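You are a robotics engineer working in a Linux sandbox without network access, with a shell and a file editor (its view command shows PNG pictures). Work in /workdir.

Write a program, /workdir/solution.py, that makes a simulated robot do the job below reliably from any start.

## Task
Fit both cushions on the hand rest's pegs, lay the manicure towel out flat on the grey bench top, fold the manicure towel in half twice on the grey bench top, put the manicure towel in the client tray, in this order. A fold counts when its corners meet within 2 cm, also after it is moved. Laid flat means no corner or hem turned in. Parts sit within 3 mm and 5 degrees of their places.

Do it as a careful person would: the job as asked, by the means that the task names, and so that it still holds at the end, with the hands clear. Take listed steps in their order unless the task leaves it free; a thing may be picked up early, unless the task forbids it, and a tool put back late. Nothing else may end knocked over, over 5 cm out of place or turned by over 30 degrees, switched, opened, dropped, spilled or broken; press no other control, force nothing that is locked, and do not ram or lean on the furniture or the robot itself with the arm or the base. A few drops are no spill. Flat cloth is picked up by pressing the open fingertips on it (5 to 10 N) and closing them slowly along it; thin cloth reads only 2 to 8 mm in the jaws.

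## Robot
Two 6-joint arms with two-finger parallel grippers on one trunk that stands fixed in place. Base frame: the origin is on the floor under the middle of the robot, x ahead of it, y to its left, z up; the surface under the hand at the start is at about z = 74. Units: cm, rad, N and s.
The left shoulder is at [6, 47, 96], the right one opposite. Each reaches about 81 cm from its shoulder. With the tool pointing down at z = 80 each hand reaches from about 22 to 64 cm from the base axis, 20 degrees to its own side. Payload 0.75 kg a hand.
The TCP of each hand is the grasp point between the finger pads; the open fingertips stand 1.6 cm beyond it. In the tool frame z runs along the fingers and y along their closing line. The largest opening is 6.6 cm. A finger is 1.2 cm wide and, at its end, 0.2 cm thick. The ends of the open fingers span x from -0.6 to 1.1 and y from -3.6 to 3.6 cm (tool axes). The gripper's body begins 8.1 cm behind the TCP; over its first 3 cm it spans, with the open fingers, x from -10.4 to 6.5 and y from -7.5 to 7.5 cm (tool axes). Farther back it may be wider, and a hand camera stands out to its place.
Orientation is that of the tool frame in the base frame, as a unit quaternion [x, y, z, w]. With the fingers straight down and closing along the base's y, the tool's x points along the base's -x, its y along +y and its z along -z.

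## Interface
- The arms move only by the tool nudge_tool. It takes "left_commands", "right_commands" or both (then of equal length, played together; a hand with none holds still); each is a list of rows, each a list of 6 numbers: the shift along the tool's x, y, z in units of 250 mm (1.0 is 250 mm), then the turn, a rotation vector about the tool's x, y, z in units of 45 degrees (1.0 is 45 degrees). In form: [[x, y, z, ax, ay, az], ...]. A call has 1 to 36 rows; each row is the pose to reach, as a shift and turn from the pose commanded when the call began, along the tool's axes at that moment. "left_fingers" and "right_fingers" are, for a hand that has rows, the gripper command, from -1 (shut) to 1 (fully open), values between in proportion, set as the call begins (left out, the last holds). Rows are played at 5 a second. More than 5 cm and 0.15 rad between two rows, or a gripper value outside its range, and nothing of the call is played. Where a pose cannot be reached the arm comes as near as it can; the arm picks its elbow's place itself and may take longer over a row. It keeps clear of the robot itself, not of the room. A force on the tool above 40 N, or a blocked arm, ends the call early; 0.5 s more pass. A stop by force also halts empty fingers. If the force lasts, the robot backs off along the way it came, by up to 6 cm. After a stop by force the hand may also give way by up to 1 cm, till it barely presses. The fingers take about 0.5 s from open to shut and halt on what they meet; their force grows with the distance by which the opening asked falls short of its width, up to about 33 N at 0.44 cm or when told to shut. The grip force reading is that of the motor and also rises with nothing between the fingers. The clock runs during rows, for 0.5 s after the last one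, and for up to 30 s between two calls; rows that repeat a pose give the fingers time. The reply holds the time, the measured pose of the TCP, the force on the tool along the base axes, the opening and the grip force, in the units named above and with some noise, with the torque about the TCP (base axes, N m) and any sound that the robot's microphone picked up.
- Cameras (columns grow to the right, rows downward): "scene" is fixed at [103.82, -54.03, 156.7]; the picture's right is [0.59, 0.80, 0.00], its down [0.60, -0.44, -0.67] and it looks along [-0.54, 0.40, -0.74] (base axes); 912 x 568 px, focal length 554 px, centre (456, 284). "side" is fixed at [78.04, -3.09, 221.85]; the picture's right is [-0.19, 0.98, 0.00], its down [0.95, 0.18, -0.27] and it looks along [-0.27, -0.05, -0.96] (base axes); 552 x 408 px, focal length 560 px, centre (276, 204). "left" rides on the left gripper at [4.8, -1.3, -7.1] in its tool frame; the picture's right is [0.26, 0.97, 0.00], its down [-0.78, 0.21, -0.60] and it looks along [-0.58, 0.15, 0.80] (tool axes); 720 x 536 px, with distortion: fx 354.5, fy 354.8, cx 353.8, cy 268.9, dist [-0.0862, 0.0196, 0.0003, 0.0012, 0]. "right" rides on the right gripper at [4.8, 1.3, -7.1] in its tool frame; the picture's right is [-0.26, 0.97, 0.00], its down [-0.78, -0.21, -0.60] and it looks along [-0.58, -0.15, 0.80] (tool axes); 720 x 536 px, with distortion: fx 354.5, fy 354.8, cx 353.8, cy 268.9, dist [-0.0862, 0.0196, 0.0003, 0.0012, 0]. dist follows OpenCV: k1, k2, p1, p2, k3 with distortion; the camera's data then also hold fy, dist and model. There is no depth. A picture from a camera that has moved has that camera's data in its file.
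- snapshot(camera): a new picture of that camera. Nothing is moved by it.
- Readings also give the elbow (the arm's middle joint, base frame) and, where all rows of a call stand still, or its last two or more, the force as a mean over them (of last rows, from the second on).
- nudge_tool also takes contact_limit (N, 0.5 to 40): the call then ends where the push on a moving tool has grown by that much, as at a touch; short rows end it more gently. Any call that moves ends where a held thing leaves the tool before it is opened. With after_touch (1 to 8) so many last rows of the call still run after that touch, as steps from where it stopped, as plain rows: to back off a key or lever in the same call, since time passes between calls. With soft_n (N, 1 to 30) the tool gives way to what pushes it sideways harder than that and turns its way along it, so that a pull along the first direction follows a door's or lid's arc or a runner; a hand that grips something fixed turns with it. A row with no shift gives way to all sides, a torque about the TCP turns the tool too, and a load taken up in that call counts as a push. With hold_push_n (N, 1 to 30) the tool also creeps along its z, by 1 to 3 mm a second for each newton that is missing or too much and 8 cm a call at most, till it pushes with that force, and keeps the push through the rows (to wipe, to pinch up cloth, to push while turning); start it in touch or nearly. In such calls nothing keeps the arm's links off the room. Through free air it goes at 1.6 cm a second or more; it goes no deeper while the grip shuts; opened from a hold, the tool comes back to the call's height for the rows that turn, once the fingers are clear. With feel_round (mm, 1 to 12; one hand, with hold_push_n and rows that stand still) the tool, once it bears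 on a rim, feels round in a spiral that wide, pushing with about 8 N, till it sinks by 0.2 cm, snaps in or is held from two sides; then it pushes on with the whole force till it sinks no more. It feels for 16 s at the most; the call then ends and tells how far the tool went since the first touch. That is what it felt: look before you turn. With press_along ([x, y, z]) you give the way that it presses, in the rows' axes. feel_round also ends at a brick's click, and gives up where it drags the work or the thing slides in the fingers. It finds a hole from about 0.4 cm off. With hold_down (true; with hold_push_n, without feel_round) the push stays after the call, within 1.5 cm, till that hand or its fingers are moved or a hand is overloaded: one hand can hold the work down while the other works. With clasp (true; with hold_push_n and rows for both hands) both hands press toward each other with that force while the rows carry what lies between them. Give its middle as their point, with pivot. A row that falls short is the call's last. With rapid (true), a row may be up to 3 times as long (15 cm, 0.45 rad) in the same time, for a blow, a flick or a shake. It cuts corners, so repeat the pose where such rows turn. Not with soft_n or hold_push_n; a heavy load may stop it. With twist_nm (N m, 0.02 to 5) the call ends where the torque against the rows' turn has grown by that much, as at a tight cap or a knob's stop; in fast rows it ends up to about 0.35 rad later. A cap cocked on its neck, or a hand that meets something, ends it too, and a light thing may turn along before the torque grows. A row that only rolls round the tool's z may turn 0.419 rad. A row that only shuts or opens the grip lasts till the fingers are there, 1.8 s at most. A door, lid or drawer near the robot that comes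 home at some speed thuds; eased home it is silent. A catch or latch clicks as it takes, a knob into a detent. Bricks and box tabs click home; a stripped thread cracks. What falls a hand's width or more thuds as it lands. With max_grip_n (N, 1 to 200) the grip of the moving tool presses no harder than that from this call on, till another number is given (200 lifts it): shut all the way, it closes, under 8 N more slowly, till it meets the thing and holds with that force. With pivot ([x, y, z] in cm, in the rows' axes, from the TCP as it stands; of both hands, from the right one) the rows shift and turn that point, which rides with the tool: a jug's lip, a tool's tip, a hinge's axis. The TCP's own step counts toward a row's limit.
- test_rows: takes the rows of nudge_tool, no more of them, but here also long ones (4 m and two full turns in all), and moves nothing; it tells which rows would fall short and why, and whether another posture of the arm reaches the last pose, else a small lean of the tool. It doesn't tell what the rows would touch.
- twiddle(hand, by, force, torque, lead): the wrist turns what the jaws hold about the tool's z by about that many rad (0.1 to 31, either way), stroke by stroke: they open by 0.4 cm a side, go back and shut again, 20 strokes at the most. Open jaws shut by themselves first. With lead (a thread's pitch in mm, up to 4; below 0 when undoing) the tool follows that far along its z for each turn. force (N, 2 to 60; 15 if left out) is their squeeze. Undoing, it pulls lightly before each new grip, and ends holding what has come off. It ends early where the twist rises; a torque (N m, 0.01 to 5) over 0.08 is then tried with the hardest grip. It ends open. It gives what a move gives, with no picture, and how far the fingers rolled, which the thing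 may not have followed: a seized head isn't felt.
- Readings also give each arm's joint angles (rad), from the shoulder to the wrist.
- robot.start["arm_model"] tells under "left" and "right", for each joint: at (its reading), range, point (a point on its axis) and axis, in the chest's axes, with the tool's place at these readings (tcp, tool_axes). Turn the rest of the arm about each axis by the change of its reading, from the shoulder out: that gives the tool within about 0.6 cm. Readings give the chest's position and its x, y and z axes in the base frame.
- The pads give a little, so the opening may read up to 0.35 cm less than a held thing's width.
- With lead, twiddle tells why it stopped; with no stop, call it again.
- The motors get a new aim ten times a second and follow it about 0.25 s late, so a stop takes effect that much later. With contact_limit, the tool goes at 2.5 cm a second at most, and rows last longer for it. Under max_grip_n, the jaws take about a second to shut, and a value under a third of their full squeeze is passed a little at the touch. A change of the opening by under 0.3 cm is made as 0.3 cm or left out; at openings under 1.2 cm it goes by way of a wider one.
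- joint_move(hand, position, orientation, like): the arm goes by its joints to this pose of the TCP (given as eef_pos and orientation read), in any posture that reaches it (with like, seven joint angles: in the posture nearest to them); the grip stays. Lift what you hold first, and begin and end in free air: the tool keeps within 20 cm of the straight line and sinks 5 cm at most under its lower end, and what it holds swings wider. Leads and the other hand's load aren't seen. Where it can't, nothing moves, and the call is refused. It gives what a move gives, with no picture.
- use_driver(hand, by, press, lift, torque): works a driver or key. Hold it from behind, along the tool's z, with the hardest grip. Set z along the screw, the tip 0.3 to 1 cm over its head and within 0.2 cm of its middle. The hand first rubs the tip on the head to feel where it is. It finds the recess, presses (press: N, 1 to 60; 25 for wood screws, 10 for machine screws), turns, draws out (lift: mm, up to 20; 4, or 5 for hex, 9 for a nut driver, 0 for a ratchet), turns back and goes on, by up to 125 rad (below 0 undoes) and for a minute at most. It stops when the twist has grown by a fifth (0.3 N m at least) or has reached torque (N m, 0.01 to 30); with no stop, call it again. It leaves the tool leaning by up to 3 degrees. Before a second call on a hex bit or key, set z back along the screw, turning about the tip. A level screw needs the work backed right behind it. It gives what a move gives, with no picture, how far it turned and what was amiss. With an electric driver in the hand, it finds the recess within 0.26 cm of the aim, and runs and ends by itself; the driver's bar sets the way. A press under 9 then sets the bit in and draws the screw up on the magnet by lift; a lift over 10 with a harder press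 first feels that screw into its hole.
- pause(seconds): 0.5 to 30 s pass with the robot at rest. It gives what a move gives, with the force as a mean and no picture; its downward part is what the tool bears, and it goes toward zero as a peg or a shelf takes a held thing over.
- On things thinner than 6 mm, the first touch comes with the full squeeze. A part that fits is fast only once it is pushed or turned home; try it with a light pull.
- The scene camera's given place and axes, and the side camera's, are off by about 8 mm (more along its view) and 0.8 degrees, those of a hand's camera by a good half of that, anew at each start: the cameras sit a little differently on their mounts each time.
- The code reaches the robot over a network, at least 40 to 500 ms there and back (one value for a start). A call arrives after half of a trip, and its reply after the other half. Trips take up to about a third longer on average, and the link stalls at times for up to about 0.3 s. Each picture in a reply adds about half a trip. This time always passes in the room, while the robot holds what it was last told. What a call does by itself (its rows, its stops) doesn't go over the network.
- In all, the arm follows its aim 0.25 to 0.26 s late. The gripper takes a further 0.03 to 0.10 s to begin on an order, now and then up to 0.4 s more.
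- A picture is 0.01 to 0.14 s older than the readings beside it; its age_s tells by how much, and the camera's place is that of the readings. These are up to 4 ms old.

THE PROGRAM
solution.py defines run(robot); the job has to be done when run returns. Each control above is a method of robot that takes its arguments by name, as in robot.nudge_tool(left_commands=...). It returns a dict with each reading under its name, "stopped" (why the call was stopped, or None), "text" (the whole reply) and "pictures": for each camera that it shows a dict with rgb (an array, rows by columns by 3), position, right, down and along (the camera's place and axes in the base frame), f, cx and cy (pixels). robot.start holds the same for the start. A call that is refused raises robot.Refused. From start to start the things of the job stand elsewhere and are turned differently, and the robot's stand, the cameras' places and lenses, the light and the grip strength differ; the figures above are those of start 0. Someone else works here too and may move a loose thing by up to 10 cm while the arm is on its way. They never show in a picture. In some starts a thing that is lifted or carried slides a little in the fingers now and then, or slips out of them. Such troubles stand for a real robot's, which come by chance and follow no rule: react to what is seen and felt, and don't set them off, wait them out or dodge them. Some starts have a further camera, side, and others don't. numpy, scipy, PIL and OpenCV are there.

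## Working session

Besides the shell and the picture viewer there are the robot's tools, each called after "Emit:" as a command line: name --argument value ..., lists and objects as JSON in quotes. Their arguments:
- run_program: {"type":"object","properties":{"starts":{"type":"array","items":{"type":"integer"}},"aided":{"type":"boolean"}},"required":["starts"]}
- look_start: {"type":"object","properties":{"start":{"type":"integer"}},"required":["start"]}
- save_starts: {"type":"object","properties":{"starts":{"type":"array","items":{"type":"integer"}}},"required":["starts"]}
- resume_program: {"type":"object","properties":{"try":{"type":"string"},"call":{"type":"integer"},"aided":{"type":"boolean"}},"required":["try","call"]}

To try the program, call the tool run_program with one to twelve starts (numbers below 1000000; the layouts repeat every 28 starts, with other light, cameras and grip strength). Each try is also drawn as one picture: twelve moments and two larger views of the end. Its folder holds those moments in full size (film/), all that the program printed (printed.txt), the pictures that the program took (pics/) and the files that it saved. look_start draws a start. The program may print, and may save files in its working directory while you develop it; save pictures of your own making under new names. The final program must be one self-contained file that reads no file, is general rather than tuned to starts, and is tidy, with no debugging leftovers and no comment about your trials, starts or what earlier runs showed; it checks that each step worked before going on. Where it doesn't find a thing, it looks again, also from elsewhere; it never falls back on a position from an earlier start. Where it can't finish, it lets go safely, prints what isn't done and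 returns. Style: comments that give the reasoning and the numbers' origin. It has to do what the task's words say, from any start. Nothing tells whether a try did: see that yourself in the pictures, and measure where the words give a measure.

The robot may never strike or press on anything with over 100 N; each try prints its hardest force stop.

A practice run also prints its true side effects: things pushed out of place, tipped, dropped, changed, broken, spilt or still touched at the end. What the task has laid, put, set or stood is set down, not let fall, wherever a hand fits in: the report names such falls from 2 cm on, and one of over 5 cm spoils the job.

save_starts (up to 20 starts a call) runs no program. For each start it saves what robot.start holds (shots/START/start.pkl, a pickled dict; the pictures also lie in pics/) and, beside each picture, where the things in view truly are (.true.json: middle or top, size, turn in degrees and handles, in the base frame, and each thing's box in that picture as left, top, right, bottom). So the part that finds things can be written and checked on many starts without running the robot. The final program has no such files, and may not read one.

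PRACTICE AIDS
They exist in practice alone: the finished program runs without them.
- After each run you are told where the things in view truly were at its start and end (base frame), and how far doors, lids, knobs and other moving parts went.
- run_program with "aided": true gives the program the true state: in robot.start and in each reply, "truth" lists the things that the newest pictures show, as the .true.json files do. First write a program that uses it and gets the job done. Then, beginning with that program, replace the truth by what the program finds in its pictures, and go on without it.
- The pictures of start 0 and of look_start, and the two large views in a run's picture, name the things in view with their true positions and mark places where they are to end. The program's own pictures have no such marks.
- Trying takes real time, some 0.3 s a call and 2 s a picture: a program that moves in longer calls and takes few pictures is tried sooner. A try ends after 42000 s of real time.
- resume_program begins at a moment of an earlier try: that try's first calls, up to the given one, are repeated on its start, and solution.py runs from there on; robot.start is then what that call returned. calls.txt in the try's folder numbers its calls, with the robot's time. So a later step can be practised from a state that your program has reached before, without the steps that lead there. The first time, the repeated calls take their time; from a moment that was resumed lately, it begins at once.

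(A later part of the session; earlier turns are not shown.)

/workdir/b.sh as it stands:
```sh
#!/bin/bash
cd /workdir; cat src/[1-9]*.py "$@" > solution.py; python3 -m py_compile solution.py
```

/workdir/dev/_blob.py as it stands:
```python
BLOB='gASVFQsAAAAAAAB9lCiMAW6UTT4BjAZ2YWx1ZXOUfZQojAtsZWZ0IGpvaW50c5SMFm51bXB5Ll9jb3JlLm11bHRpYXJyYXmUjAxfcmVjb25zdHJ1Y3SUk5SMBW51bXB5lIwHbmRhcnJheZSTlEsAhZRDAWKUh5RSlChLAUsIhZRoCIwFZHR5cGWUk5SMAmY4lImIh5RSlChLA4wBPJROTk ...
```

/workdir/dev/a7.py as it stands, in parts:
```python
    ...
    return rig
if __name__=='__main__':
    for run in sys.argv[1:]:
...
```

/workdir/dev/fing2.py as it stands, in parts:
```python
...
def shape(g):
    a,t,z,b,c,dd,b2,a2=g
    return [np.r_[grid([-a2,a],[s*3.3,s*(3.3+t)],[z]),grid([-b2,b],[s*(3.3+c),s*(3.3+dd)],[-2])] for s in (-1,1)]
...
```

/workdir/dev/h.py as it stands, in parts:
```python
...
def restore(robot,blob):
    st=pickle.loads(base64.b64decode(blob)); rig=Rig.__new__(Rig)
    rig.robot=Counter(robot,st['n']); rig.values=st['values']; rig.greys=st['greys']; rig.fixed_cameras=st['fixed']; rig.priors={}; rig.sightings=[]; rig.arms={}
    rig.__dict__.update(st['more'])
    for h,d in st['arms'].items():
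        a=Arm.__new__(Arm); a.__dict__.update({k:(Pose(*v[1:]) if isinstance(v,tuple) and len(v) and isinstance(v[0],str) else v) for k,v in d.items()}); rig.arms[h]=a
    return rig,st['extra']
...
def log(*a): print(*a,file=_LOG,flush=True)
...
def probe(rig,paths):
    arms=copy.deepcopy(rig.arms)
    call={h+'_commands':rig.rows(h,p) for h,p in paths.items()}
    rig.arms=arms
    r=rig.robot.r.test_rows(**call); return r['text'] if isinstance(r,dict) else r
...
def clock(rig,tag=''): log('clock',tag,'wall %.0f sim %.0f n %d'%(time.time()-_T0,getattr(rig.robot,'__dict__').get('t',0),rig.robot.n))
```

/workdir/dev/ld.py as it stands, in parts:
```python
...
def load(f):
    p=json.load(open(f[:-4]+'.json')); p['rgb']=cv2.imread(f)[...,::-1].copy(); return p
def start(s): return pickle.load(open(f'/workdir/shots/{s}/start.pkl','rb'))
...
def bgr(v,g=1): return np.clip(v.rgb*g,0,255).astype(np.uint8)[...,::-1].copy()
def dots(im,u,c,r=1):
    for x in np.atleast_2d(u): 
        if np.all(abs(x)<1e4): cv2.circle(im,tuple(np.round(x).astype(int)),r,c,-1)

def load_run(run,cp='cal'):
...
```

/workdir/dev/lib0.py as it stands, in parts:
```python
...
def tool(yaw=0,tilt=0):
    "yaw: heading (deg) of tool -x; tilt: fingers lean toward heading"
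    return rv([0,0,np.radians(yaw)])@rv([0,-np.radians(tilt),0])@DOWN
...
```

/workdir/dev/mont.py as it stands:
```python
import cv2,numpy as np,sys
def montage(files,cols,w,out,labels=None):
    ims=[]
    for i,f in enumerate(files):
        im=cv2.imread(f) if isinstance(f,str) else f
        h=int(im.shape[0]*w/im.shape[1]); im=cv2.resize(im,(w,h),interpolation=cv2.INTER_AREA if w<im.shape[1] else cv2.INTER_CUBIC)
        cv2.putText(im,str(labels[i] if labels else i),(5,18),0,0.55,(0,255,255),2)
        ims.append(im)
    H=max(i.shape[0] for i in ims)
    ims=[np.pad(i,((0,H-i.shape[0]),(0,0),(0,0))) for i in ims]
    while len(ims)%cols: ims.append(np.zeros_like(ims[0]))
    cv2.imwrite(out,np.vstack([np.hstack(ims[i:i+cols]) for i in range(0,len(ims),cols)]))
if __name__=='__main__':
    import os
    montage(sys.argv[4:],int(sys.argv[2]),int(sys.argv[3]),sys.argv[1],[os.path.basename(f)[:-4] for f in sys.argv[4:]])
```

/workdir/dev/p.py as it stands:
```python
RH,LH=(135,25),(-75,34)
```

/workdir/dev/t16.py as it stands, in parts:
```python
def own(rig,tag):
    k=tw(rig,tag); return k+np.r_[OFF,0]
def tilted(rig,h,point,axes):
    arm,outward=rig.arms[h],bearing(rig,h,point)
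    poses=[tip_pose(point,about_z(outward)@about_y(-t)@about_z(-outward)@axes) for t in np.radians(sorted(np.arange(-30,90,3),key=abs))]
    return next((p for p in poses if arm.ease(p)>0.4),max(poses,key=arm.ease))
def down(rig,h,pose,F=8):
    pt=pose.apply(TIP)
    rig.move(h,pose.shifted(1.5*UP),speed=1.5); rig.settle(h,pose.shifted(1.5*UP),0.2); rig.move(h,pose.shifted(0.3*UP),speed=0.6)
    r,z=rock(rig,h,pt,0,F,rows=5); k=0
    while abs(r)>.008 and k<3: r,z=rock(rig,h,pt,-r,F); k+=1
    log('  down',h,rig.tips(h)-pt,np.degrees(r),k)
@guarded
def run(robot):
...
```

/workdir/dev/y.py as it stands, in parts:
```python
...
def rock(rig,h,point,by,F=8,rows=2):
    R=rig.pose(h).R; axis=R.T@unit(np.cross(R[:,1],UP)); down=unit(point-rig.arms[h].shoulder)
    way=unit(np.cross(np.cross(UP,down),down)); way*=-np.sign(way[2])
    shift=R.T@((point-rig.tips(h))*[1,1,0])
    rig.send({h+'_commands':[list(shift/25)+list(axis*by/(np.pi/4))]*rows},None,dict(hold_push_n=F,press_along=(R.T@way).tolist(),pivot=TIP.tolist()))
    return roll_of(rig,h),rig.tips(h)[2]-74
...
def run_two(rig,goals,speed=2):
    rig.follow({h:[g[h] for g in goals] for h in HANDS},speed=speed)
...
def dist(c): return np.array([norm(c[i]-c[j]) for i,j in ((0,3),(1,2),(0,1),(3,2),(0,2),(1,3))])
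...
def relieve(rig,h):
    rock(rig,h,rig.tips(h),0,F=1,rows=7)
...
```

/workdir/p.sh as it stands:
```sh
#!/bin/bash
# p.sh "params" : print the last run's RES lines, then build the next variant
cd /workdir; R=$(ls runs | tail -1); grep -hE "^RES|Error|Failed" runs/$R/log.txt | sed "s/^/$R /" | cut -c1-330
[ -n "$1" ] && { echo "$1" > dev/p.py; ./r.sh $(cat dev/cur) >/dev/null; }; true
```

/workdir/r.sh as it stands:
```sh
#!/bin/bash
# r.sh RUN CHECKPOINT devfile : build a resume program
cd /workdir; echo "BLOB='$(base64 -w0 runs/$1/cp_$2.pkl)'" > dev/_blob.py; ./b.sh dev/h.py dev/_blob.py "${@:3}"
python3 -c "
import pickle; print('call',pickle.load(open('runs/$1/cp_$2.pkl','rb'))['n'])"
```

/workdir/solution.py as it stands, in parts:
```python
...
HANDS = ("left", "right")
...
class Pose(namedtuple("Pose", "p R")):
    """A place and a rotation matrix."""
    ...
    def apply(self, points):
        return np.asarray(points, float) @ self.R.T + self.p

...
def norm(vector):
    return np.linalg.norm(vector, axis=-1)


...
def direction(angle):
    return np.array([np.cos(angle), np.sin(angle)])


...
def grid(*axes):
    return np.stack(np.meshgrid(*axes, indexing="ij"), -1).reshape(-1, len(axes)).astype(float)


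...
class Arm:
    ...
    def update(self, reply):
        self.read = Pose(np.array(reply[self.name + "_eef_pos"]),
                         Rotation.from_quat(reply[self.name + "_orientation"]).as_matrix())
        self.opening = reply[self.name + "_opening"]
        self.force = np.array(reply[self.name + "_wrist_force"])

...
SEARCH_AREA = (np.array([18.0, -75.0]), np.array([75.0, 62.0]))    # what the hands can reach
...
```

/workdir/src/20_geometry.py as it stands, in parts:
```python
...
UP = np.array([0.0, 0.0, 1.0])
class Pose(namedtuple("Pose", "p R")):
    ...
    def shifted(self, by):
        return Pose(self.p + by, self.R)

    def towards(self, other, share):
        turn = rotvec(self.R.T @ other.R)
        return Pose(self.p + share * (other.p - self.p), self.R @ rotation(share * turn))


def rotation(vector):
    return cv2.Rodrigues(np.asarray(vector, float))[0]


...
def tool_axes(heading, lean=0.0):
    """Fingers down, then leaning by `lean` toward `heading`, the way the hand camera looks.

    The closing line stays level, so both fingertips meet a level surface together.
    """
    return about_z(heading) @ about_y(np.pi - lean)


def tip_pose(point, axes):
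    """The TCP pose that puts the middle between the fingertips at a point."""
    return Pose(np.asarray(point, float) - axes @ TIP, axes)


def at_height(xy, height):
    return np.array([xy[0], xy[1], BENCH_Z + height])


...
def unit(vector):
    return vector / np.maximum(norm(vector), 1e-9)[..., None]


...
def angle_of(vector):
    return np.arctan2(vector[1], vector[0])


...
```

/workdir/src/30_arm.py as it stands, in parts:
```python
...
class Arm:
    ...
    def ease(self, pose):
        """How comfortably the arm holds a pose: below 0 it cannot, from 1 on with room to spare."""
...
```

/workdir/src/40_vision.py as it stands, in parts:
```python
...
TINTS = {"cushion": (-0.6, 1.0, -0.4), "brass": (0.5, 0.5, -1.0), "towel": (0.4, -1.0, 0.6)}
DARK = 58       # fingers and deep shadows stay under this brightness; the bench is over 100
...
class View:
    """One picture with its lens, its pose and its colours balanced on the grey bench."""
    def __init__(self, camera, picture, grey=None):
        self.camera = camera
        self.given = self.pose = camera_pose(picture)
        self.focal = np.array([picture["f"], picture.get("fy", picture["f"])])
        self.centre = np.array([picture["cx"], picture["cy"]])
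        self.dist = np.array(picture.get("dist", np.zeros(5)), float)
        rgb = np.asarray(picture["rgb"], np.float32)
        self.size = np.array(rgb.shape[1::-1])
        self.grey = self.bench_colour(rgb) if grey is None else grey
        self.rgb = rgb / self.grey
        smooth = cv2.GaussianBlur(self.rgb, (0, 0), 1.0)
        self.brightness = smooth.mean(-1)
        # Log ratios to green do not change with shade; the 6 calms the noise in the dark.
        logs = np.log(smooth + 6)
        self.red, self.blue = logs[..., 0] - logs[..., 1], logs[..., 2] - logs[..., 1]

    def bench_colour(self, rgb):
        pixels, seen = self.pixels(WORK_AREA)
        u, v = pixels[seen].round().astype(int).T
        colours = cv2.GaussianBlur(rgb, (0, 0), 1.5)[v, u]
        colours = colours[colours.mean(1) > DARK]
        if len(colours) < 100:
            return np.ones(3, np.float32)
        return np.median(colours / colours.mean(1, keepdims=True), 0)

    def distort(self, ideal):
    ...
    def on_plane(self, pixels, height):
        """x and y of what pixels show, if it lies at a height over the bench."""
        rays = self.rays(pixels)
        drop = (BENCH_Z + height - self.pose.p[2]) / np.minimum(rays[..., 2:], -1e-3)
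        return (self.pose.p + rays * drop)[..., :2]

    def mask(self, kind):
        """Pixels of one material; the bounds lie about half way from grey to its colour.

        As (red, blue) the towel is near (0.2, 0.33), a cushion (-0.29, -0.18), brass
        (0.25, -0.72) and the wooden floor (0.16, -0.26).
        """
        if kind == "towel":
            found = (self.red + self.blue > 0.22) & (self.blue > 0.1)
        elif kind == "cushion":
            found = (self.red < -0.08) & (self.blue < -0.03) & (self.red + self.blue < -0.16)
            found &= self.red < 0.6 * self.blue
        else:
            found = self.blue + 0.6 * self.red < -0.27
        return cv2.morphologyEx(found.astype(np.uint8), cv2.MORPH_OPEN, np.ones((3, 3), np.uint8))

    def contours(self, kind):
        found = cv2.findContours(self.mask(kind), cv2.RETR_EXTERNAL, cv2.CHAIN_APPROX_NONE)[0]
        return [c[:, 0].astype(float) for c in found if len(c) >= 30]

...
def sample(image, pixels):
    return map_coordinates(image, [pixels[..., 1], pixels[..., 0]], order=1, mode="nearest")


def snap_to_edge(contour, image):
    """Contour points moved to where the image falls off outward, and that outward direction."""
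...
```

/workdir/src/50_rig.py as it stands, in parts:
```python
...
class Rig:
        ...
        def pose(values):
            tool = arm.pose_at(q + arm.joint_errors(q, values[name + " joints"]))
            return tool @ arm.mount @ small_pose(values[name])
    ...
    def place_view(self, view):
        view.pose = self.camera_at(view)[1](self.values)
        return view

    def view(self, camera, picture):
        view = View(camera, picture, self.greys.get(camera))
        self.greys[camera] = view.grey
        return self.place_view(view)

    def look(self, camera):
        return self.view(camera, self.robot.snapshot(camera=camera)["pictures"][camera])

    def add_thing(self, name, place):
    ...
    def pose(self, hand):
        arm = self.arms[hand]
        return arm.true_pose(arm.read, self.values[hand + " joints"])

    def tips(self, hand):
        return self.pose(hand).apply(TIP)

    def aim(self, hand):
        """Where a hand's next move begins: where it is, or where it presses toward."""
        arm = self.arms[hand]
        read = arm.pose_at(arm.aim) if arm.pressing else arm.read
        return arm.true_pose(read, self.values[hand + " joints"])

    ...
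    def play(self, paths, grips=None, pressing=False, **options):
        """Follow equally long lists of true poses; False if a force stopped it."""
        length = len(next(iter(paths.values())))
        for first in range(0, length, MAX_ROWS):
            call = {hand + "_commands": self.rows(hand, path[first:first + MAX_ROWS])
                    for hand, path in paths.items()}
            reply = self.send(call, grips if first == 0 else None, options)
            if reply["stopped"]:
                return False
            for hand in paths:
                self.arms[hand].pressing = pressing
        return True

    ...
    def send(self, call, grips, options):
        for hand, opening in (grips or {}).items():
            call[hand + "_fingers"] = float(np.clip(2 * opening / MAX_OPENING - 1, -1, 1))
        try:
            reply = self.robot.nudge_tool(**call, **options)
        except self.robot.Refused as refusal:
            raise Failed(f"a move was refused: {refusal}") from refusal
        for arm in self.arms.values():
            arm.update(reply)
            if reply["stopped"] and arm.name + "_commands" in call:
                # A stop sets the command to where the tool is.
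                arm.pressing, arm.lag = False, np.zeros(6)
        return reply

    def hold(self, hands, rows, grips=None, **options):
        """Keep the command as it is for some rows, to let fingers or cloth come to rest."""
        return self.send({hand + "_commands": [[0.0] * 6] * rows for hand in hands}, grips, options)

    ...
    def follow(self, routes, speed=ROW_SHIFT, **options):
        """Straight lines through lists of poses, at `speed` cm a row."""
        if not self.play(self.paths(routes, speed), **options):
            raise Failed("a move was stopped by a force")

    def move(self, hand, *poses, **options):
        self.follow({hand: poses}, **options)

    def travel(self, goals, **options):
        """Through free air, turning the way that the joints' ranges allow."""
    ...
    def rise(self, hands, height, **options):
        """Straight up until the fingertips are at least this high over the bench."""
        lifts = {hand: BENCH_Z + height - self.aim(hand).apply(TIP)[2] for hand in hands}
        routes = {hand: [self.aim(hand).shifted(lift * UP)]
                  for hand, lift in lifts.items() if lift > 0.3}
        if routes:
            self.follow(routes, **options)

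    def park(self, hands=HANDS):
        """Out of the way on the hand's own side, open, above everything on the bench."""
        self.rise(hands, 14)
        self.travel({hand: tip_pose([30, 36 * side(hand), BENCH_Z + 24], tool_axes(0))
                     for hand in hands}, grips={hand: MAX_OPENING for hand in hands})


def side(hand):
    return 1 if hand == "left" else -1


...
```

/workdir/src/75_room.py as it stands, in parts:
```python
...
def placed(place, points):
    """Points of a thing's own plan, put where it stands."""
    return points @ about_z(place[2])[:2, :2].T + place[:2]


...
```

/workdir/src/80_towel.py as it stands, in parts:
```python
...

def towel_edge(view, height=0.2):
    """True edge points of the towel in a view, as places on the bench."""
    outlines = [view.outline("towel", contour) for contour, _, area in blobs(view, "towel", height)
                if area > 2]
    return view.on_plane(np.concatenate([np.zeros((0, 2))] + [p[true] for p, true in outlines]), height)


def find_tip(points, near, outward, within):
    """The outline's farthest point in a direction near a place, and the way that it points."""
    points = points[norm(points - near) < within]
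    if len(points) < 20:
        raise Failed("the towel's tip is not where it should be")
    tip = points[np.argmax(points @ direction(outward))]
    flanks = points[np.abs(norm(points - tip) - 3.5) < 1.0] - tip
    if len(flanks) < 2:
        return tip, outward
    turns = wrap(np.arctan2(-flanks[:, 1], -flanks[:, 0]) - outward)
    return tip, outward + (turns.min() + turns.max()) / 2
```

```bash
cd /workdir; python3 - <<'E'
s=open('src/40_vision.py').read()
s=s.replace('''        self.red, self.blue = logs[..., 0] - logs[..., 1], logs[..., 2] - logs[..., 1]

''','''        self.red, self.blue = logs[..., 0] - logs[..., 1], logs[..., 2] - logs[..., 1]
        self.fingers = np.zeros(self.brightness.shape, np.uint8)

    def mark_fingers(self, tool, opening):
        """Note where the camera's own fingers show, with a margin."""
        for sign in (-1, 1):
            finger = np.r_[grid([-0.3, 1.0], [-0.1, 0.3], [1.7]), grid([-2.5, 2.3], [0.2, 3.0], [-4.5])]
            pixels = self.pixels(tool.apply((finger + [0, opening / 2, 0]) * [1, sign, 1]))[0]
            cv2.fillConvexPoly(self.fingers, cv2.convexHull(pixels.astype(np.int32)), 1)

''')
s=s.replace('''            found = (self.red + self.blue > 0.22) & (self.blue > 0.1)
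''','''            found = (self.red + self.blue > 0.22) & (self.blue > 0.1)
            found &= (self.fingers == 0) | (self.brightness > DARK)     # the fingers mirror it
''')
open('src/40_vision.py','w').write(s)
s=open('src/50_rig.py').read()
s=s.replace('''        self.greys[camera] = view.grey
        return self.place_view(view)
''','''        self.greys[camera] = view.grey
        self.place_view(view)
        if camera in HANDS:
            view.mark_fingers(self.pose(camera), self.arms[camera].opening)
        return view
''')
open('src/50_rig.py','w').write(s)
s=open('src/80_towel.py').read()
a=s.index('def towel_edge'); b=s.index('def find_tip')
s=s[:a]+'''def towel_edge(view, height=0.2):
    """The towel's outline in a view as places on the bench, but for where a hand hides it."""
    tint = cv2.GaussianBlur(view.rgb @ np.float32(TINTS["towel"]), (0, 0), 0.7)
    edge = [np.zeros((0, 2))]
    for contour in view.contours("towel"):
        points, outward = snap_to_edge(contour, tint)
        # A contact shadow is dark only for some pixels, a finger for many.
        true = np.max([sample(view.brightness, points + k * outward) for k in (5, 12)], 0) > DARK
        true &= sample(view.fingers, points + 3 * outward) == 0
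        true &= ((contour > 4) & (contour < view.size - 5)).all(1)
        if true.sum() > 20:
            edge.append(view.on_plane(points[true], height))
    edge = np.concatenate(edge)
    return edge[((edge > SEARCH_AREA[0] - 5) & (edge < SEARCH_AREA[1] + 5)).all(1)]


'''+s[b:]
open('src/80_towel.py','w').write(s)
s=open('dev/ld.py').read()
s+='''
def vw(l):
    v=View(l['camera'],load(l['file']),l['grey']); v.pose=Pose(*l['pose'])
    if l['camera'] in HANDS: v.mark_fingers(Pose(*l['hands'][l['camera']]),l['opening'][l['camera']])
    return v
def lift(p,h): return np.c_[p,np.full(len(p),74+h)]
def show(ims,cols,W=1500,f='/workdir/v/a.png'):
    w=W//cols; h=w*ims[0].shape[0]//ims[0].shape[1]; o=[cv2.resize(i,(w,h),interpolation=cv2.INTER_AREA) for i in ims]; o+=[o[0]*0]*(-len(o)%cols)
    cv2.imwrite(f,np.vstack([np.hstack(o[i:i+cols]) for i in range(0,len(o),cols)]))
'''
open('dev/ld.py','w').write(s)
E
cat > dev/c1.py <<'E'
from ld import *
rig,L=load_run('/workdir/runs/059_start5','337')
ims=[]
for l in L[1:]:
    v=vw(l)
    if l['camera']=='scene': continue
    pts=towel_edge(v,.5); print(len(pts))
    if len(pts): print([pts[np.argmax(pts@direction(a))] for a in np.radians([-45,-135])])
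    im=bgr(v); im[v.fingers>0,0]=120
    dots(im,v.pixels(lift(pts,.5))[0],(0,255,0)); ims.append(im)
show(ims,3)
E
cd dev; python3 c1.py
cat > mock.py <<'E'
# kinematic stand-in for crash tests: python3 dev/mock.py RUN  (pictures and truth come from that run)
import sys,os,pickle,glob,json,types,numpy as np,cv2
from scipy.spatial.transform import Rotation as Ro
run=sys.argv[1]; os.makedirs('/tmp/mock',exist_ok=True); os.chdir('/tmp/mock')
G={'__name__':'sol'}; exec(compile(open('/workdir/solution.py').read(),'solution.py','exec'),G)
L=pickle.load(open(f'/workdir/runs/{run}/looks.pkl','rb')); st=pickle.load(open('/workdir/shots/5/start.pkl','rb'))
class M:
    Refused=type('Refused',(Exception,),{})
    def __init__(s):
        s.start=st; s.t=0; s.cmd={}; s.op={'left':6.6,'right':6.6}
        import base64
        B=pickle.loads(base64.b64decode(G['BLOB'])) if 'BLOB' in G else None
        s.mount={}
        for h in s.op:
            a=G['Arm'](h,st); s.mount[h]=a.mount; s.cmd[h]=G['Pose'](*B['arms'][h]['read'][1:]) if B else a.read
    def reply(s):
        r=dict(time=s.t,stopped=None,text='',truth=[l['truth'] for l in L if l['truth']][0])
        for h in s.op: r.update({h+'_eef_pos':s.cmd[h].p.tolist(),h+'_orientation':Ro.from_matrix(s.cmd[h].R).as_quat().tolist(),h+'_opening':max(s.op[h],.3),h+'_wrist_force':[0,0,0]})
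        return r
    def nudge_tool(s,**a):
        for h in s.op:
            rows=a.get(h+'_commands')
            if rows is None: continue
            assert 1<=len(rows)<=36; r=np.array([[0]*6]+rows,float); k=3 if a.get('rapid') else 1
            assert np.linalg.norm(np.diff(r[:,:3],axis=0),axis=1).max()*25<=5*k,('row shift',h)
            Rs=Ro.from_rotvec(r[:,3:]*np.pi/4); assert (Rs[:-1].inv()*Rs[1:]).magnitude().max()<=.15*k,('row turn',h)
            s.cmd[h]=s.cmd[h]@G['Pose'](r[-1,:3]*25,Rs[-1].as_matrix()); n=len(rows)
            if h+'_fingers' in a: s.op[h]=(a[h+'_fingers']+1)*3.3
        s.t+=.2*n+.7; return s.reply()
    def test_rows(s,**a): return s.reply()
    def pause(s,seconds): s.t+=seconds; return s.reply()
    def snapshot(s,camera):
        f=(sorted(glob.glob(f'/workdir/runs/{run}/pics/*_{camera}.png')) or [f'/workdir/shots/5/pics/000_{camera}.png'])[-1]; p=json.load(open(f[:-4]+'.json')); p['rgb']=cv2.imread(f)[...,::-1].copy()
        if camera in s.op:
            c=s.cmd[camera]@s.mount[camera]; p.update(position=c.p,right=c.R[:,0],down=c.R[:,1],along=c.R[:,2])
        return dict(s.reply(),pictures={camera:p})
m=M(); G['run'](m); print('mock time',round(m.t)); print(open('log.txt').read()[-int(sys.argv[2]) if len(sys.argv)>2 else -600:])
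E
```

```text
646
[array([ 44.36, -12.21]), array([ 31.25, -12.9 ])]
531
[array([ 45.22, -14.08]), array([ 33.6 , -13.92])]
505
[array([ 44.4 , -12.94]), array([27.16, -4.02])]
59
[array([ 44.69, -12.08]), array([ 43.83, -11.58])]
467
[array([ 44.77, -12.01]), array([ 35.01, -15.94])]
```

View /workdir/v/a.png

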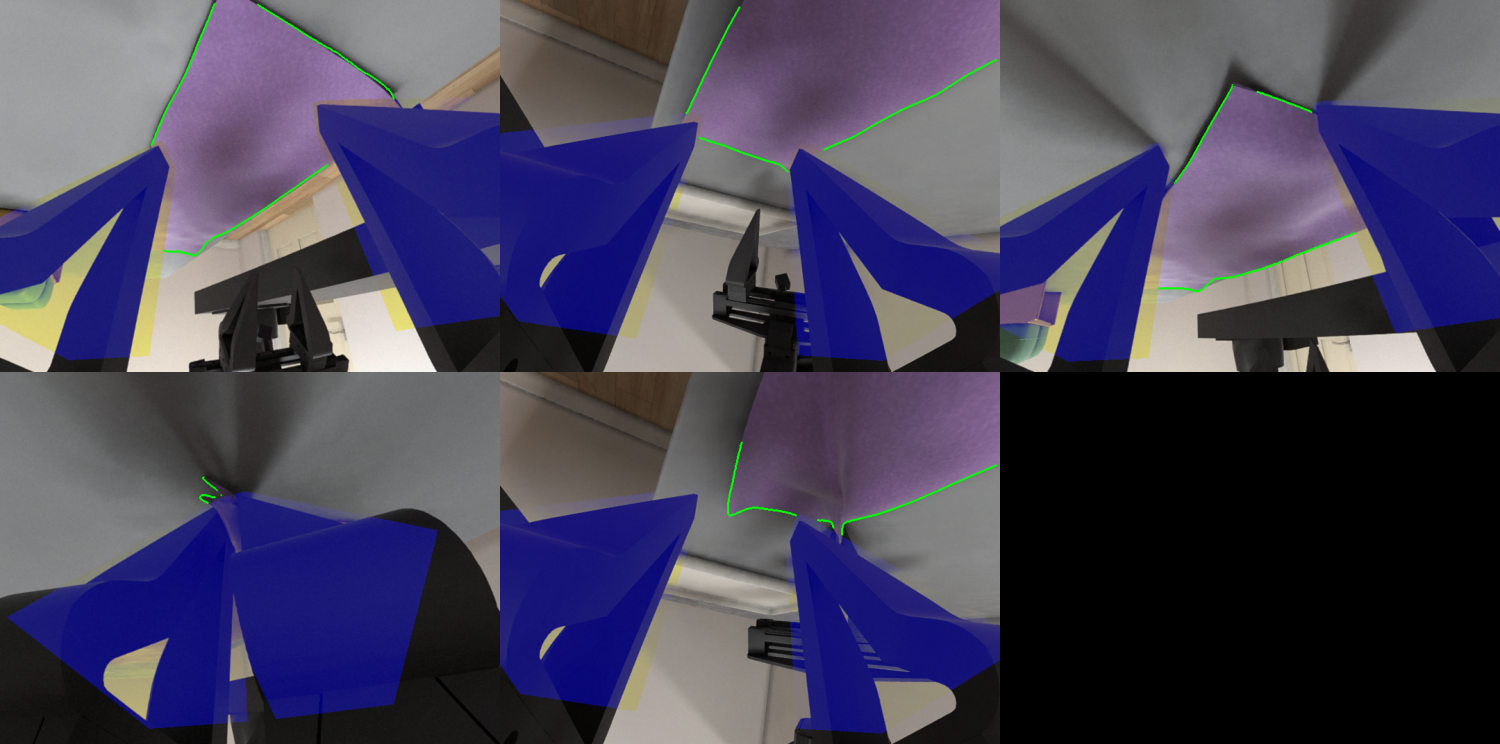

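```bash
cd /workdir; python3 - <<'E'
s=open('dev/t16.py').read()
s=s[:s.index('@guarded')]+'''def seek(rig,h,guess,out,height=.3):
    try: tip,o=find_tip(towel_edge(rig.look(h),height),guess,out,4)
    except Failed: tip=guess; log('no tip')
    log('  tip',h,tip,guess); return tip if norm(tip-guess)<3 else guess
def squeeze(rig,guess,R,others=None,depth=2.3):
    o=angle_of(R[:,0]); rig.travel({'right':tip_pose(at_height(guess+.5*direction(o),5),R)},grips={'right':6.6},max_grip_n=33)
    tip=seek(rig,'right',guess,o); pr=tip-depth*direction(o)
    down(rig,'right',tip_pose(at_height(pr,0),R)); rig.look('right')
    call={'right_commands':[[0.]*6]*5}
    if others: call['left_commands']=rig.rows('left',[rig.aim('left').shifted(np.array(others)*s) for s in (.3,.7,1,1,1)])
    rig.send(call,{'right':0},dict(max_grip_n=12)); rig.hold(['right'],1,{'right':0},max_grip_n=33); relieve(rig,'right'); rig.look('right')
    return pr
@guarded
def run(robot):
    rig,_=restore(robot,BLOB); clock(rig)
    rig.follow({h:[rig.pose(h).shifted([0,12,0.2])] for h in HANDS},speed=2)
    rig.hold(HANDS,2,{h:2.5 for h in HANDS}); rig.rise(HANDS,9); k=own(rig,'fold 1')
    st=k[[1,2],:2].mean(0); fc=st+[-13.2,-.3]
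    R={'right':tool_axes(*np.radians(RH)),'left':tool_axes(*np.radians(LH))}
    rig.travel({'right':tip_pose(at_height(st+[2,-4],8),R['right']),'left':tip_pose(at_height(fc+[1,-3],8),R['left'])},grips={'right':6.6,'left':4},max_grip_n=33)
    pl=seek(rig,'left',fc,-3*np.pi/4,.7)+[1.2,1.8]
    down(rig,'left',tip_pose(at_height(pl,0),R['left'])); rig.look('left')
    by=rig.pose('left').R.T@np.array([1.4,0,0])/25
    rig.send({'left_commands':[list(by*s)+[0,0,0] for s in (0,.3,.7,1,1)]},{'left':0},dict(max_grip_n=12)); rig.hold(['left'],1,{'left':0},max_grip_n=33); relieve(rig,'left'); rig.look('left')
    rig.move('left',rig.pose('left').shifted([.3,0,1.2]),speed=1); own(rig,'fold corner')
    pr=squeeze(rig,st,R['right'],[1.8,0,0]); own(rig,'pinched'); clock(rig)
    d=(rig.tips('left')-rig.tips('right'))[:2]; d[0]=min(d[0],-8.5); x=pr[0]; y0=pr[1]
    B=lambda x,y,hh:{'right':tilted(rig,'right',at_height((x,y),hh),R['right']),'left':tilted(rig,'left',at_height(d+(x,y),hh),R['left'])}
    ye=-9
    run_two(rig,[B(x,y0,4),B(x,y0+2,14),B(x,y0+2,28),B(x,ye-6,41)],2.5); rig.hold(HANDS,3); k=own(rig,'hang'); rig.look('right'); rig.look('left')
    L=rig.tips('right')[2]-k[[0,3],2].mean(); log('L',L,dist(k),d); L=np.clip(L,35,39)
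    if dist(k)[1]>4: return
    run_two(rig,[B(x,ye-8,L+1)],2)
    run_two(rig,[B(x,ye-3,L-.5),B(x,ye+2.5,L-2.5),B(x,ye+19.5,L-19.7)],2.5); k=own(rig,'half'); rig.look('right'); rig.look('side')
    goal=k[[0,3],:2].mean(0)+1.9*direction(3*np.pi/4); goal=np.clip(goal,[x-5,ye-6],[x+5,ye+8])
    run_two(rig,[B(goal[0],goal[1]+9,10.5),B(goal[0],goal[1]+3,4.5)],2); k=own(rig,'near'); rig.look('right')
    for hh in (2.5,1.2):
        goal=rig.tips('right')[:2]+np.clip((k[[0,3]].mean(0)-k[[1,2]].mean(0))[:2],-5,5)
        run_two(rig,[B(*goal,hh)],.8); k=own(rig,'over'); rig.look('right'); log(dist(k))
    rig.hold(HANDS,3,{h:1.6 for h in HANDS}); k=own(rig,'open'); rig.look('right'); log(dist(k))
    rig.follow({h:[rig.pose(h).shifted(-2*rig.pose(h).R[:,2]+UP),rig.pose(h).shifted([0,6*side(h)+10*(h=='left'),10])] for h in HANDS},speed=1.5)
    k=own(rig,'fold 2'); rig.look('right'); rig.look('left'); rig.look('side'); log('RES',dist(k)); clock(rig)
    # tray
    rig.park(['left']); pr=squeeze(rig,k[:,:2].mean(0),R['right'],depth=2.5); k=own(rig,'four')
    tray=np.array([45.9,-38.25,np.radians(6)]); end=placed(tray,np.array([-10,-7.])+2.0*np.array([.707,.707])); u=unit(end-tray[:2])
    pts=[(pr,4,135),(pr+[4,-5],9,135),(end-27*u,12,100),(end-18*u,11,60),(end-8*u,7,51),(end,1.6,51)]
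    for part in (pts[:3],pts[3:]):
        rig.move('right',*[tilted(rig,'right',at_height(p,hh),tool_axes(np.radians(a),np.radians(RH[1]))) for p,hh,a in part],speed=2); k=own(rig,'carry'); log(dist(k)); rig.look('side')
    rig.hold(['right'],3,{'right':1.6}); rig.move('right',rig.pose('right').shifted(3*UP),rig.pose('right').shifted(20*UP),speed=2)
    k=own(rig,'tray'); log('RES',dist(k)); rig.look('right'); rig.look('side'); clock(rig)
'''
open('dev/t16.py','w').write(s)
E
./p.sh "RH,LH=(135,25),(-75,34)" >/dev/null; python3 dev/mock.py 059_start5 900
```

```text
mock time 110
7 0
four n 397 corners [[43.4, 26.4, 74.4], [43.4, -12.6, 74.1], [44.1, -12.9, 74.7], [43.9, 26.3, 74.6]] open 0.5 top 75.5 jaws [6.6, 0.3] tips [29.93 35.93 98.02] [39.41  5.02 74.54]
carry n 399 corners [[43.4, 26.4, 74.4], [43.4, -12.6, 74.1], [44.1, -12.9, 74.7], [43.9, 26.3, 74.6]] open 0.5 top 75.5 jaws [6.6, 0.3] tips [29.93 35.93 98.02] [ 62.2  -24.1   85.76]
[ 0.55  0.97 39.   39.2  39.31 38.91]
carry n 402 corners [[43.4, 26.4, 74.4], [43.4, -12.6, 74.1], [44.1, -12.9, 74.7], [43.9, 26.3, 74.6]] open 0.5 top 75.5 jaws [6.6, 0.3] tips [29.93 35.93 98.02] [ 37.79 -44.55  75.42]
[ 0.55  0.97 39.   39.2  39.31 38.91]
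tray n 406 corners [[43.4, 26.4, 74.4], [43.4, -12.6, 74.1], [44.1, -12.9, 74.7], [43.9, 26.3, 74.6]] open 0.5 top 75.5 jaws [6.6, 1.5999999999999999] tips [29.93 35.93 98.02] [ 37.94 -44.6   96.59]
RES [ 0.55  0.97 39.   39.2  39.31 38.91]
clock  wall 1 sim 110 n 408
```

Emit:
resume_program --try "042_start5" --call 318 --aided true

```text
start 5: the program ran to its end; ended at 530 s after 38 calls; force stops 0; side effects: tw towel is still touched; picture: runs/060_start5/film.png
truly, at the start (base frame, cm): cushion middle [39.5, 39.2, 75.8], turned 127.0 degrees; cushion middle [43.4, 11.7, 75.8], turned -27.0 degrees; manicure towel middle [51.1, -9.8, 76.1], its own corners [[51.1, 1.2, 74.1], [40.4, -8.0, 74.5], [57.4, -20.4, 74.1], [57.5, -4.6, 75.6]], 27% lying open; grey bench top top [58.0, -10.0, 74.0], turned -90.0 degrees; tray top [44.2, -34.8, 74.4], turned -88.0 degrees; hand rest middle [54.0, 24.5, 77.1], turned -90.0 degrees; client tray middle [44.2, -34.8, 75.1], turned -88.0 degrees
truly, at the end (base frame, cm): cushion middle [54.2, 28.9, 80.8], turned -90.0 degrees; cushion middle [54.2, 20.0, 80.8], turned -90.0 degrees; manicure towel middle [41.1, 5.3, 78.3], its own corners [[45.7, -11.6, 74.7], [47.0, 8.6, 87.9], [46.2, 8.5, 88.4], [48.6, -7.5, 74.1]], 29% lying open; grey bench top top [58.0, -10.0, 74.0], turned -90.0 degrees; tray top [45.2, -38.5, 74.4], turned -84.0 degrees; hand rest middle [54.2, 24.5, 77.1], turned -90.0 degrees
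   [356] STOP stopped in row 17 (left hand): the held thing left the tool; the commanded pose is now the measured one
EXC Failed('a move was stopped by a force')
```

```bash
cd /workdir; R=$(ls runs | tail -1); cut -c1-230 runs/$R/log.txt; ./crop.sh $R 6
```

```text
clock  wall 5 sim 0 n 318
fold 1 n 322 corners [[43.4, 26.4, 74.4], [43.4, -12.6, 74.1], [44.1, -12.9, 74.7], [43.9, 26.3, 74.6]] open 0.5 top 75.5 jaws [2.46, 2.53] tips [32.26 25.43 82.63] [ 32.12 -11.62  82.11]
  tip left [ 33.33 -13.1 ] [ 31.25 -12.8 ]
  down left [ 0.21 -0.37  0.9 ] 0.2663340924105457 0
fold corner n 335 corners [[43.2, 25.5, 74.4], [45.2, -12.1, 74.1], [43.3, -13.6, 74.6], [43.7, 25.4, 74.6]] open 0.48 top 76.1 jaws [0.22, 6.53] tips [ 35.89 -10.98  74.95] [ 46.43 -16.17  82.39]
  tip right [ 45.54 -12.44] [ 44.45 -12.5 ]
  down right [ 0.03 -0.08  0.51] -0.43200552080395965 3
pinched n 349 corners [[43.1, 25.7, 74.4], [45.4, -11.1, 74.1], [44.7, -12.2, 74.3], [43.5, 25.6, 74.6]] open 0.46 top 76.4 jaws [0.24, 0.33] tips [ 37.93 -10.94  75.36] [ 43.79 -11.09  74.5 ]
clock  wall 304 sim 518 n 349
hang n 352 corners [[47.5, -17.0, 79.6], [45.3, -15.1, 114.0], [44.7, -15.6, 114.3], [47.8, -17.4, 81.5]] open 0.09 top 116.1 jaws [0.26, 0.33] tips [ 37.32 -13.99 114.75] [ 43.69 -14.53 114.43]
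L 33.88198446312337 [ 1.96  0.84 34.52 33.   34.84 32.68] [-8.5   0.16]
Traceback (most recent call last):
  File "solution.py", line 1345, in g
    try: f(robot)
         ~^^^^^^^
  File "solution.py", line 1497, in run
    run_two(rig,[B(x,ye-3,L-.5),B(x,ye+2.5,L-2.5),B(x,ye+19.5,L-19.7)],2.5); k=own(rig,'half'); rig.look('right'); rig.look('side')
    ~~~~~~~^^^^^^^^^^^^^^^^^^^^^^^^^^^^^^^^^^^^^^^^^^^^^^^^^^^^^^^^^^^^^^^^
  File "solution.py", line 1390, in run_two
    rig.follow({h:[g[h] for g in goals] for h in HANDS},speed=speed)
    ~~~~~~~~~~^^^^^^^^^^^^^^^^^^^^^^^^^^^^^^^^^^^^^^^^^^^^^^^^^^^^^^
  File "solution.py", line 610, in follow
    raise Failed("a move was stopped by a force")
<run_path>.Failed: a move was stopped by a force
```

View /workdir/v/a.png

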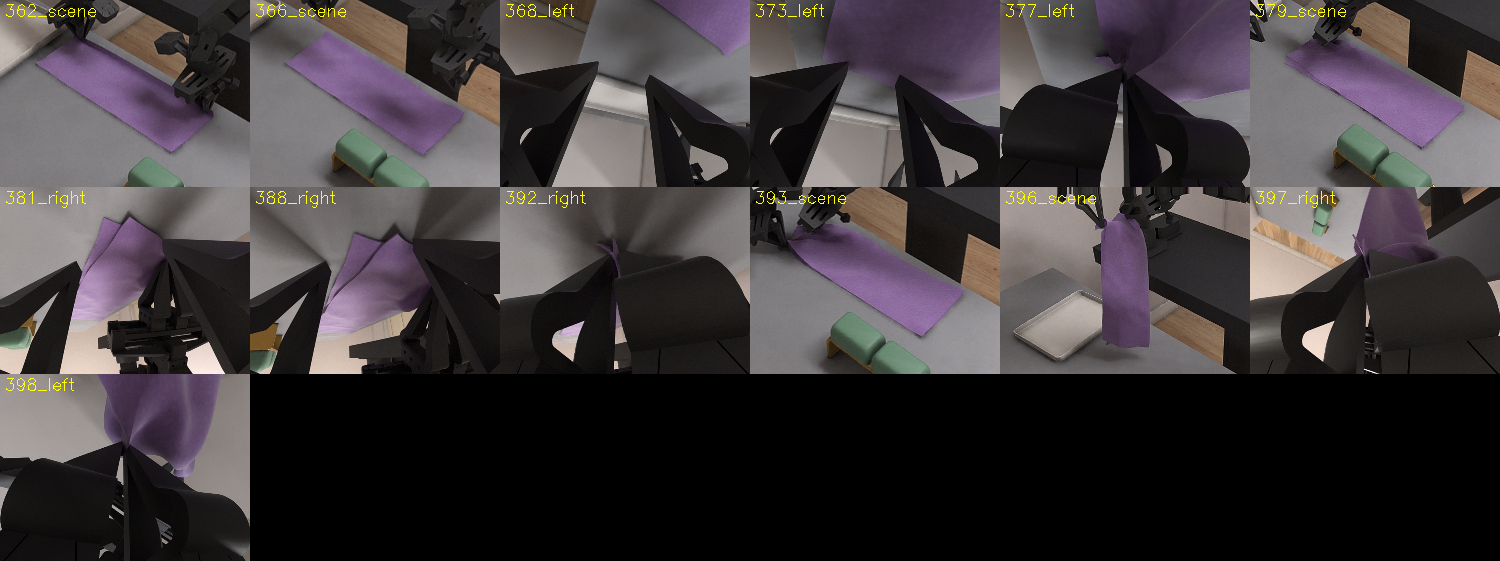

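View /workdir/runs/060_start5/film.png

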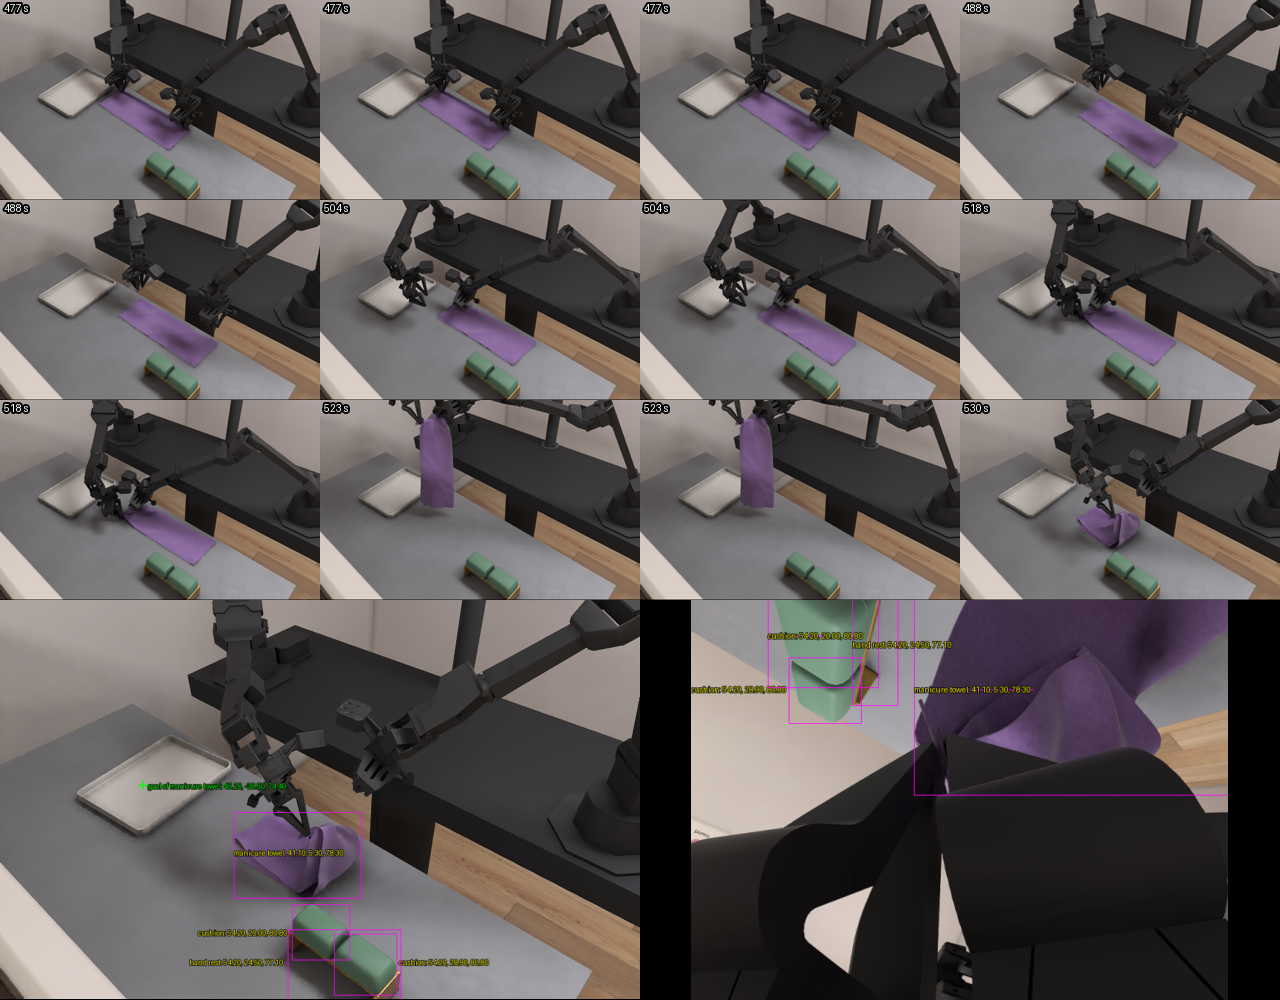

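```bash
cd /workdir; python3 - <<'E'
s=open('dev/t16.py').read()
s=s[:s.index('@guarded')]
s=s.replace('''    while abs(r)>.008 and k<3: r,z=rock(rig,h,pt,-r,F); k+=1''','''    want=np.arcsin(pose.R[2,1])
    while abs(r-want)>.012 and k<2: r,z=rock(rig,h,pt,1.3*(want-r),F); k+=1''')
s+='''def rx(a): return rotation([np.radians(a),0,0])
@guarded
def run(robot):
    rig,_=restore(robot,BLOB); clock(rig)
    rig.follow({h:[rig.pose(h).shifted([0,18,0.2])] for h in HANDS},speed=2)
    rig.hold(HANDS,2,{h:2.5 for h in HANDS}); rig.rise(HANDS,9); k=own(rig,'fold 1')
    st=k[[1,2],:2].mean(0); y0=k[[1,2],1].min()+IN-OP/2
    R={'right':tool_axes(0,0),'left':tool_axes(np.pi,-np.radians(12))}; X={'right':k[[1,2],0].min()-1.2,'left':st[0]-12.2}
    P={h:tip_pose(at_height((X[h],y0),0),rx(BIAS)@R[h]) for h in HANDS}
    rig.travel({'right':P['right'].shifted(5*UP),'left':P['left'].shifted([0,18,8])},grips={h:OP for h in HANDS},max_grip_n=33); rig.look('right')
    for x,y in ((22,-5),(19,-5),(16,-5)):
        Q=tip_pose(at_height((x,y),1),tool_axes(np.pi,0)); log(x,probe(rig,{'left':[rig.pose('left').towards(Q,s) for s in (.3,.6,.8,1)]})[:200].replace('\\n',' '))
    down(rig,'right',P['right']); rig.look('right')
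    rig.move('left',P['left'].shifted([-1,0,4])); rig.look('left')
    down(rig,'left',P['left']); rig.look('left')
    rig.hold(HANDS,5,{h:0 for h in HANDS},max_grip_n=12); rig.hold(HANDS,1,{h:0 for h in HANDS},max_grip_n=33); own(rig,'pinched')
    for h in HANDS: relieve(rig,h); rig.look(h)
    clock(rig)
    def B(dx,y,hh,tilt):
        out={}
        for h in HANDS:
            poses=[tip_pose(at_height((X[h]+dx,y),hh),rx(-t)@R[h]) for t in sorted(np.arange(-66,70,3),key=lambda t:abs(t-tilt))]
            out[h]=next((p for p in poses if rig.arms[h].ease(p)>0.3),max(poses,key=rig.arms[h].ease))
        return out
    yL=0
    run_two(rig,[B(0,y0,3,0),B(0,y0-2,8,10)],1.5); k=own(rig,'lifted'); rig.look('right'); rig.look('left'); log(k[[1,2]]-rig.tips('right'))
    if dist(k)[1]>4: return
    run_two(rig,[B(0,yL-9,20,25),B(0,yL-14,30,35)],2.5); k=own(rig,'high'); rig.look('right')
    yL=np.clip(k[[0,3],1].mean(),-3,4)
    run_two(rig,[B(0,yL-19.3,18.5,35)],2); k=own(rig,'half'); rig.look('right')
    run_two(rig,[B(0,yL-9,10,15),B(0,yL-5,7,5)],2); k=own(rig,'near'); rig.look('right'); rig.look('left')
    free=k[[0,3]].mean(0); held=k[[1,2]].mean(0)-rig.tips('right'); ell=np.clip(np.hypot(held[1],held[2]),1,3); dx=np.clip(free[0]-held[0]-X['right'],-4,4); y=np.clip(free[1],-5,6)-ell; log('ell',ell,dx,y)
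    G=B(dx,y,1.0,20); log('tilt',np.degrees([np.arcsin(-G[h].R[1,2]) for h in HANDS]))
    run_two(rig,[B(dx,y-.5,3,20),G],1); k=own(rig,'over'); rig.look('right'); rig.look('left'); log(dist(k))
    rig.hold(HANDS,3,{h:1.8 for h in HANDS}); k=own(rig,'open'); rig.look('right'); log(dist(k))
    P={h:rig.pose(h) for h in HANDS}
    rig.follow({h:[P[h].shifted([0,.8,.7]),P[h].shifted([0,3,.7]),P[h].shifted([0,3,4])] for h in HANDS},speed=.7); k=own(rig,'stroked'); rig.look('right'); rig.look('left')
    rig.follow({h:[P[h].shifted([0,6*side(h)+10*(h=='left'),12])] for h in HANDS})
    k=own(rig,'fold 2'); rig.look('right'); rig.look('side'); log('RES',dist(k)); clock(rig)
    # tray
    rig.park(['left']); pr=squeeze(rig,k[:,:2].mean(0),tool_axes(np.pi/4,np.radians(25)),depth=2.5,o=np.pi/4); k=own(rig,'four')
    tray=np.array([45.9,-38.25,np.radians(6)]); end=placed(tray,np.array([10,-7.])+2.0*np.array([-.707,.707])); u=unit(end-tray[:2])
    pts=[(pr,4,45),(pr+[-2,-2],24,45),(end-21*u,27,-35),(end-17*u,20,-39),(end-8*u,10,-39),(end,1.6,-39)]
    for part in (pts[:3],pts[3:]):
        rig.move('right',*[tilted(rig,'right',at_height(p,hh),tool_axes(np.radians(a),np.radians(25 if hh<5 and a>0 else 10 if hh<5 else 50 if hh>15 else 30))) for p,hh,a in part],speed=2); k=own(rig,'carry'); log(dist(k)); rig.look('side')
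    rig.hold(['right'],3,{'right':1.6}); rig.move('right',rig.pose('right').shifted(3*UP),rig.pose('right').shifted(20*UP),speed=2)
    k=own(rig,'tray'); log('RES',dist(k)); rig.look('right'); rig.look('side'); clock(rig)
'''
s=s.replace("def squeeze(rig,guess,R,others=None,depth=2.3):\n    o=angle_of(R[:,0]); rig","def squeeze(rig,guess,R,others=None,depth=2.3,o=0):\n    rig").replace("guess+.5*direction(o),5)","guess-2.5*direction(o),7)")
open('dev/t17.py','w').write(s)
E
echo "042_start5 318 dev/y.py dev/p.py dev/t17.py" > dev/cur; ./p.sh "OP,IN,BIAS=4.0,3.0,3" >/dev/null; python3 dev/mock.py 059_start5 5000 | cut -c1-50,150-260
```

```text
mock time 108
clock  wall 0 sim 0 n 318
fold 1 n 322 corners [[43.4, 26.4, 74.4], [43.4, - 30.71 83.15] [32.79 -4.68 84.61]
22 
19 
16 
  down right [-0.   -0.   -0.24] 2.88081324046772 
  down left [-0.87  2.85  2.2 ] -3.506068043168976
pinched n 350 corners [[43.4, 26.4, 74.4], [43.4, 8 -8.8  76.2 ] [ 42.9  -11.65  73.76]
clock  wall 0 sim 44 n 354
lifted n 356 corners [[43.4, 26.4, 74.4], [43.4, -3 -16.62  82.14] [ 43.02 -13.27  83.62]
[[ 1.08  0.92 -9.52]
 [ 1.78  0.62 -8.92]]
high n 360 corners [[43.4, 26.4, 74.4], [43.4, -12-15.98 102.05] [ 43.   -14.18 104.  ]
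half n 363 corners [[43.4, 26.4, 74.4], [43.4, -12-15.22  92.23] [ 42.72 -15.27  90.96]
near n 366 corners [[43.4, 26.4, 74.4], [43.4, -120.74 80.97] [42.97 -1.19 80.77]
ell 3.0 -0.03495762303305838 3.0
tilt [ 20.52 -24.  ]
over n 370 corners [[43.4, 26.4, 74.4], [43.4, -122.84 75.01] [43.02  3.13 75.65]
[ 0.55  0.97 39.   39.2  39.31 38.91]
open n 374 corners [[43.4, 26.4, 74.4], [43.4, -122.84 75.01] [43.02  3.13 75.65]
[ 0.55  0.97 39.   39.2  39.31 38.91]
stroked n 377 corners [[43.4, 26.4, 74.4], [43.4, 8  5.23 80.76] [43.07  6.63 81.27]
fold 2 n 381 corners [[43.4, 26.4, 74.4], [43.4, - 19.06 86.78] [43.07 -3.17 87.38]
RES [ 0.55  0.97 39.   39.2  39.31 38.91]
clock  wall 1 sim 64 n 383
  tip right [47.41  6.78] [44.4   7.05]
  down right [-0.    0.01 -1.34] -0.44063951473438
four n 402 corners [[43.4, 26.4, 74.4], [43.4, -126.06 98.04] [42.63  5.29 72.66]
carry n 404 corners [[43.4, 26.4, 74.4], [43.4, -136.06 98.04] [ 36.21 -33.77 101.85]
[ 0.55  0.97 39.   39.2  39.31 38.91]
carry n 407 corners [[43.4, 26.4, 74.4], [43.4, -136.06 98.04] [ 54.82 -42.91  74.56]
[ 0.55  0.97 39.   39.2  39.31 38.91]
tray n 411 corners [[43.4, 26.4, 74.4], [43.4, -12] tips [29.99 36.06 98.04] [ 54.8  -42.88  96.15]
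RES [ 0.55  0.97 39.   39.2  39.31 38.91]
clock  wall 2 sim 108 n 413
```

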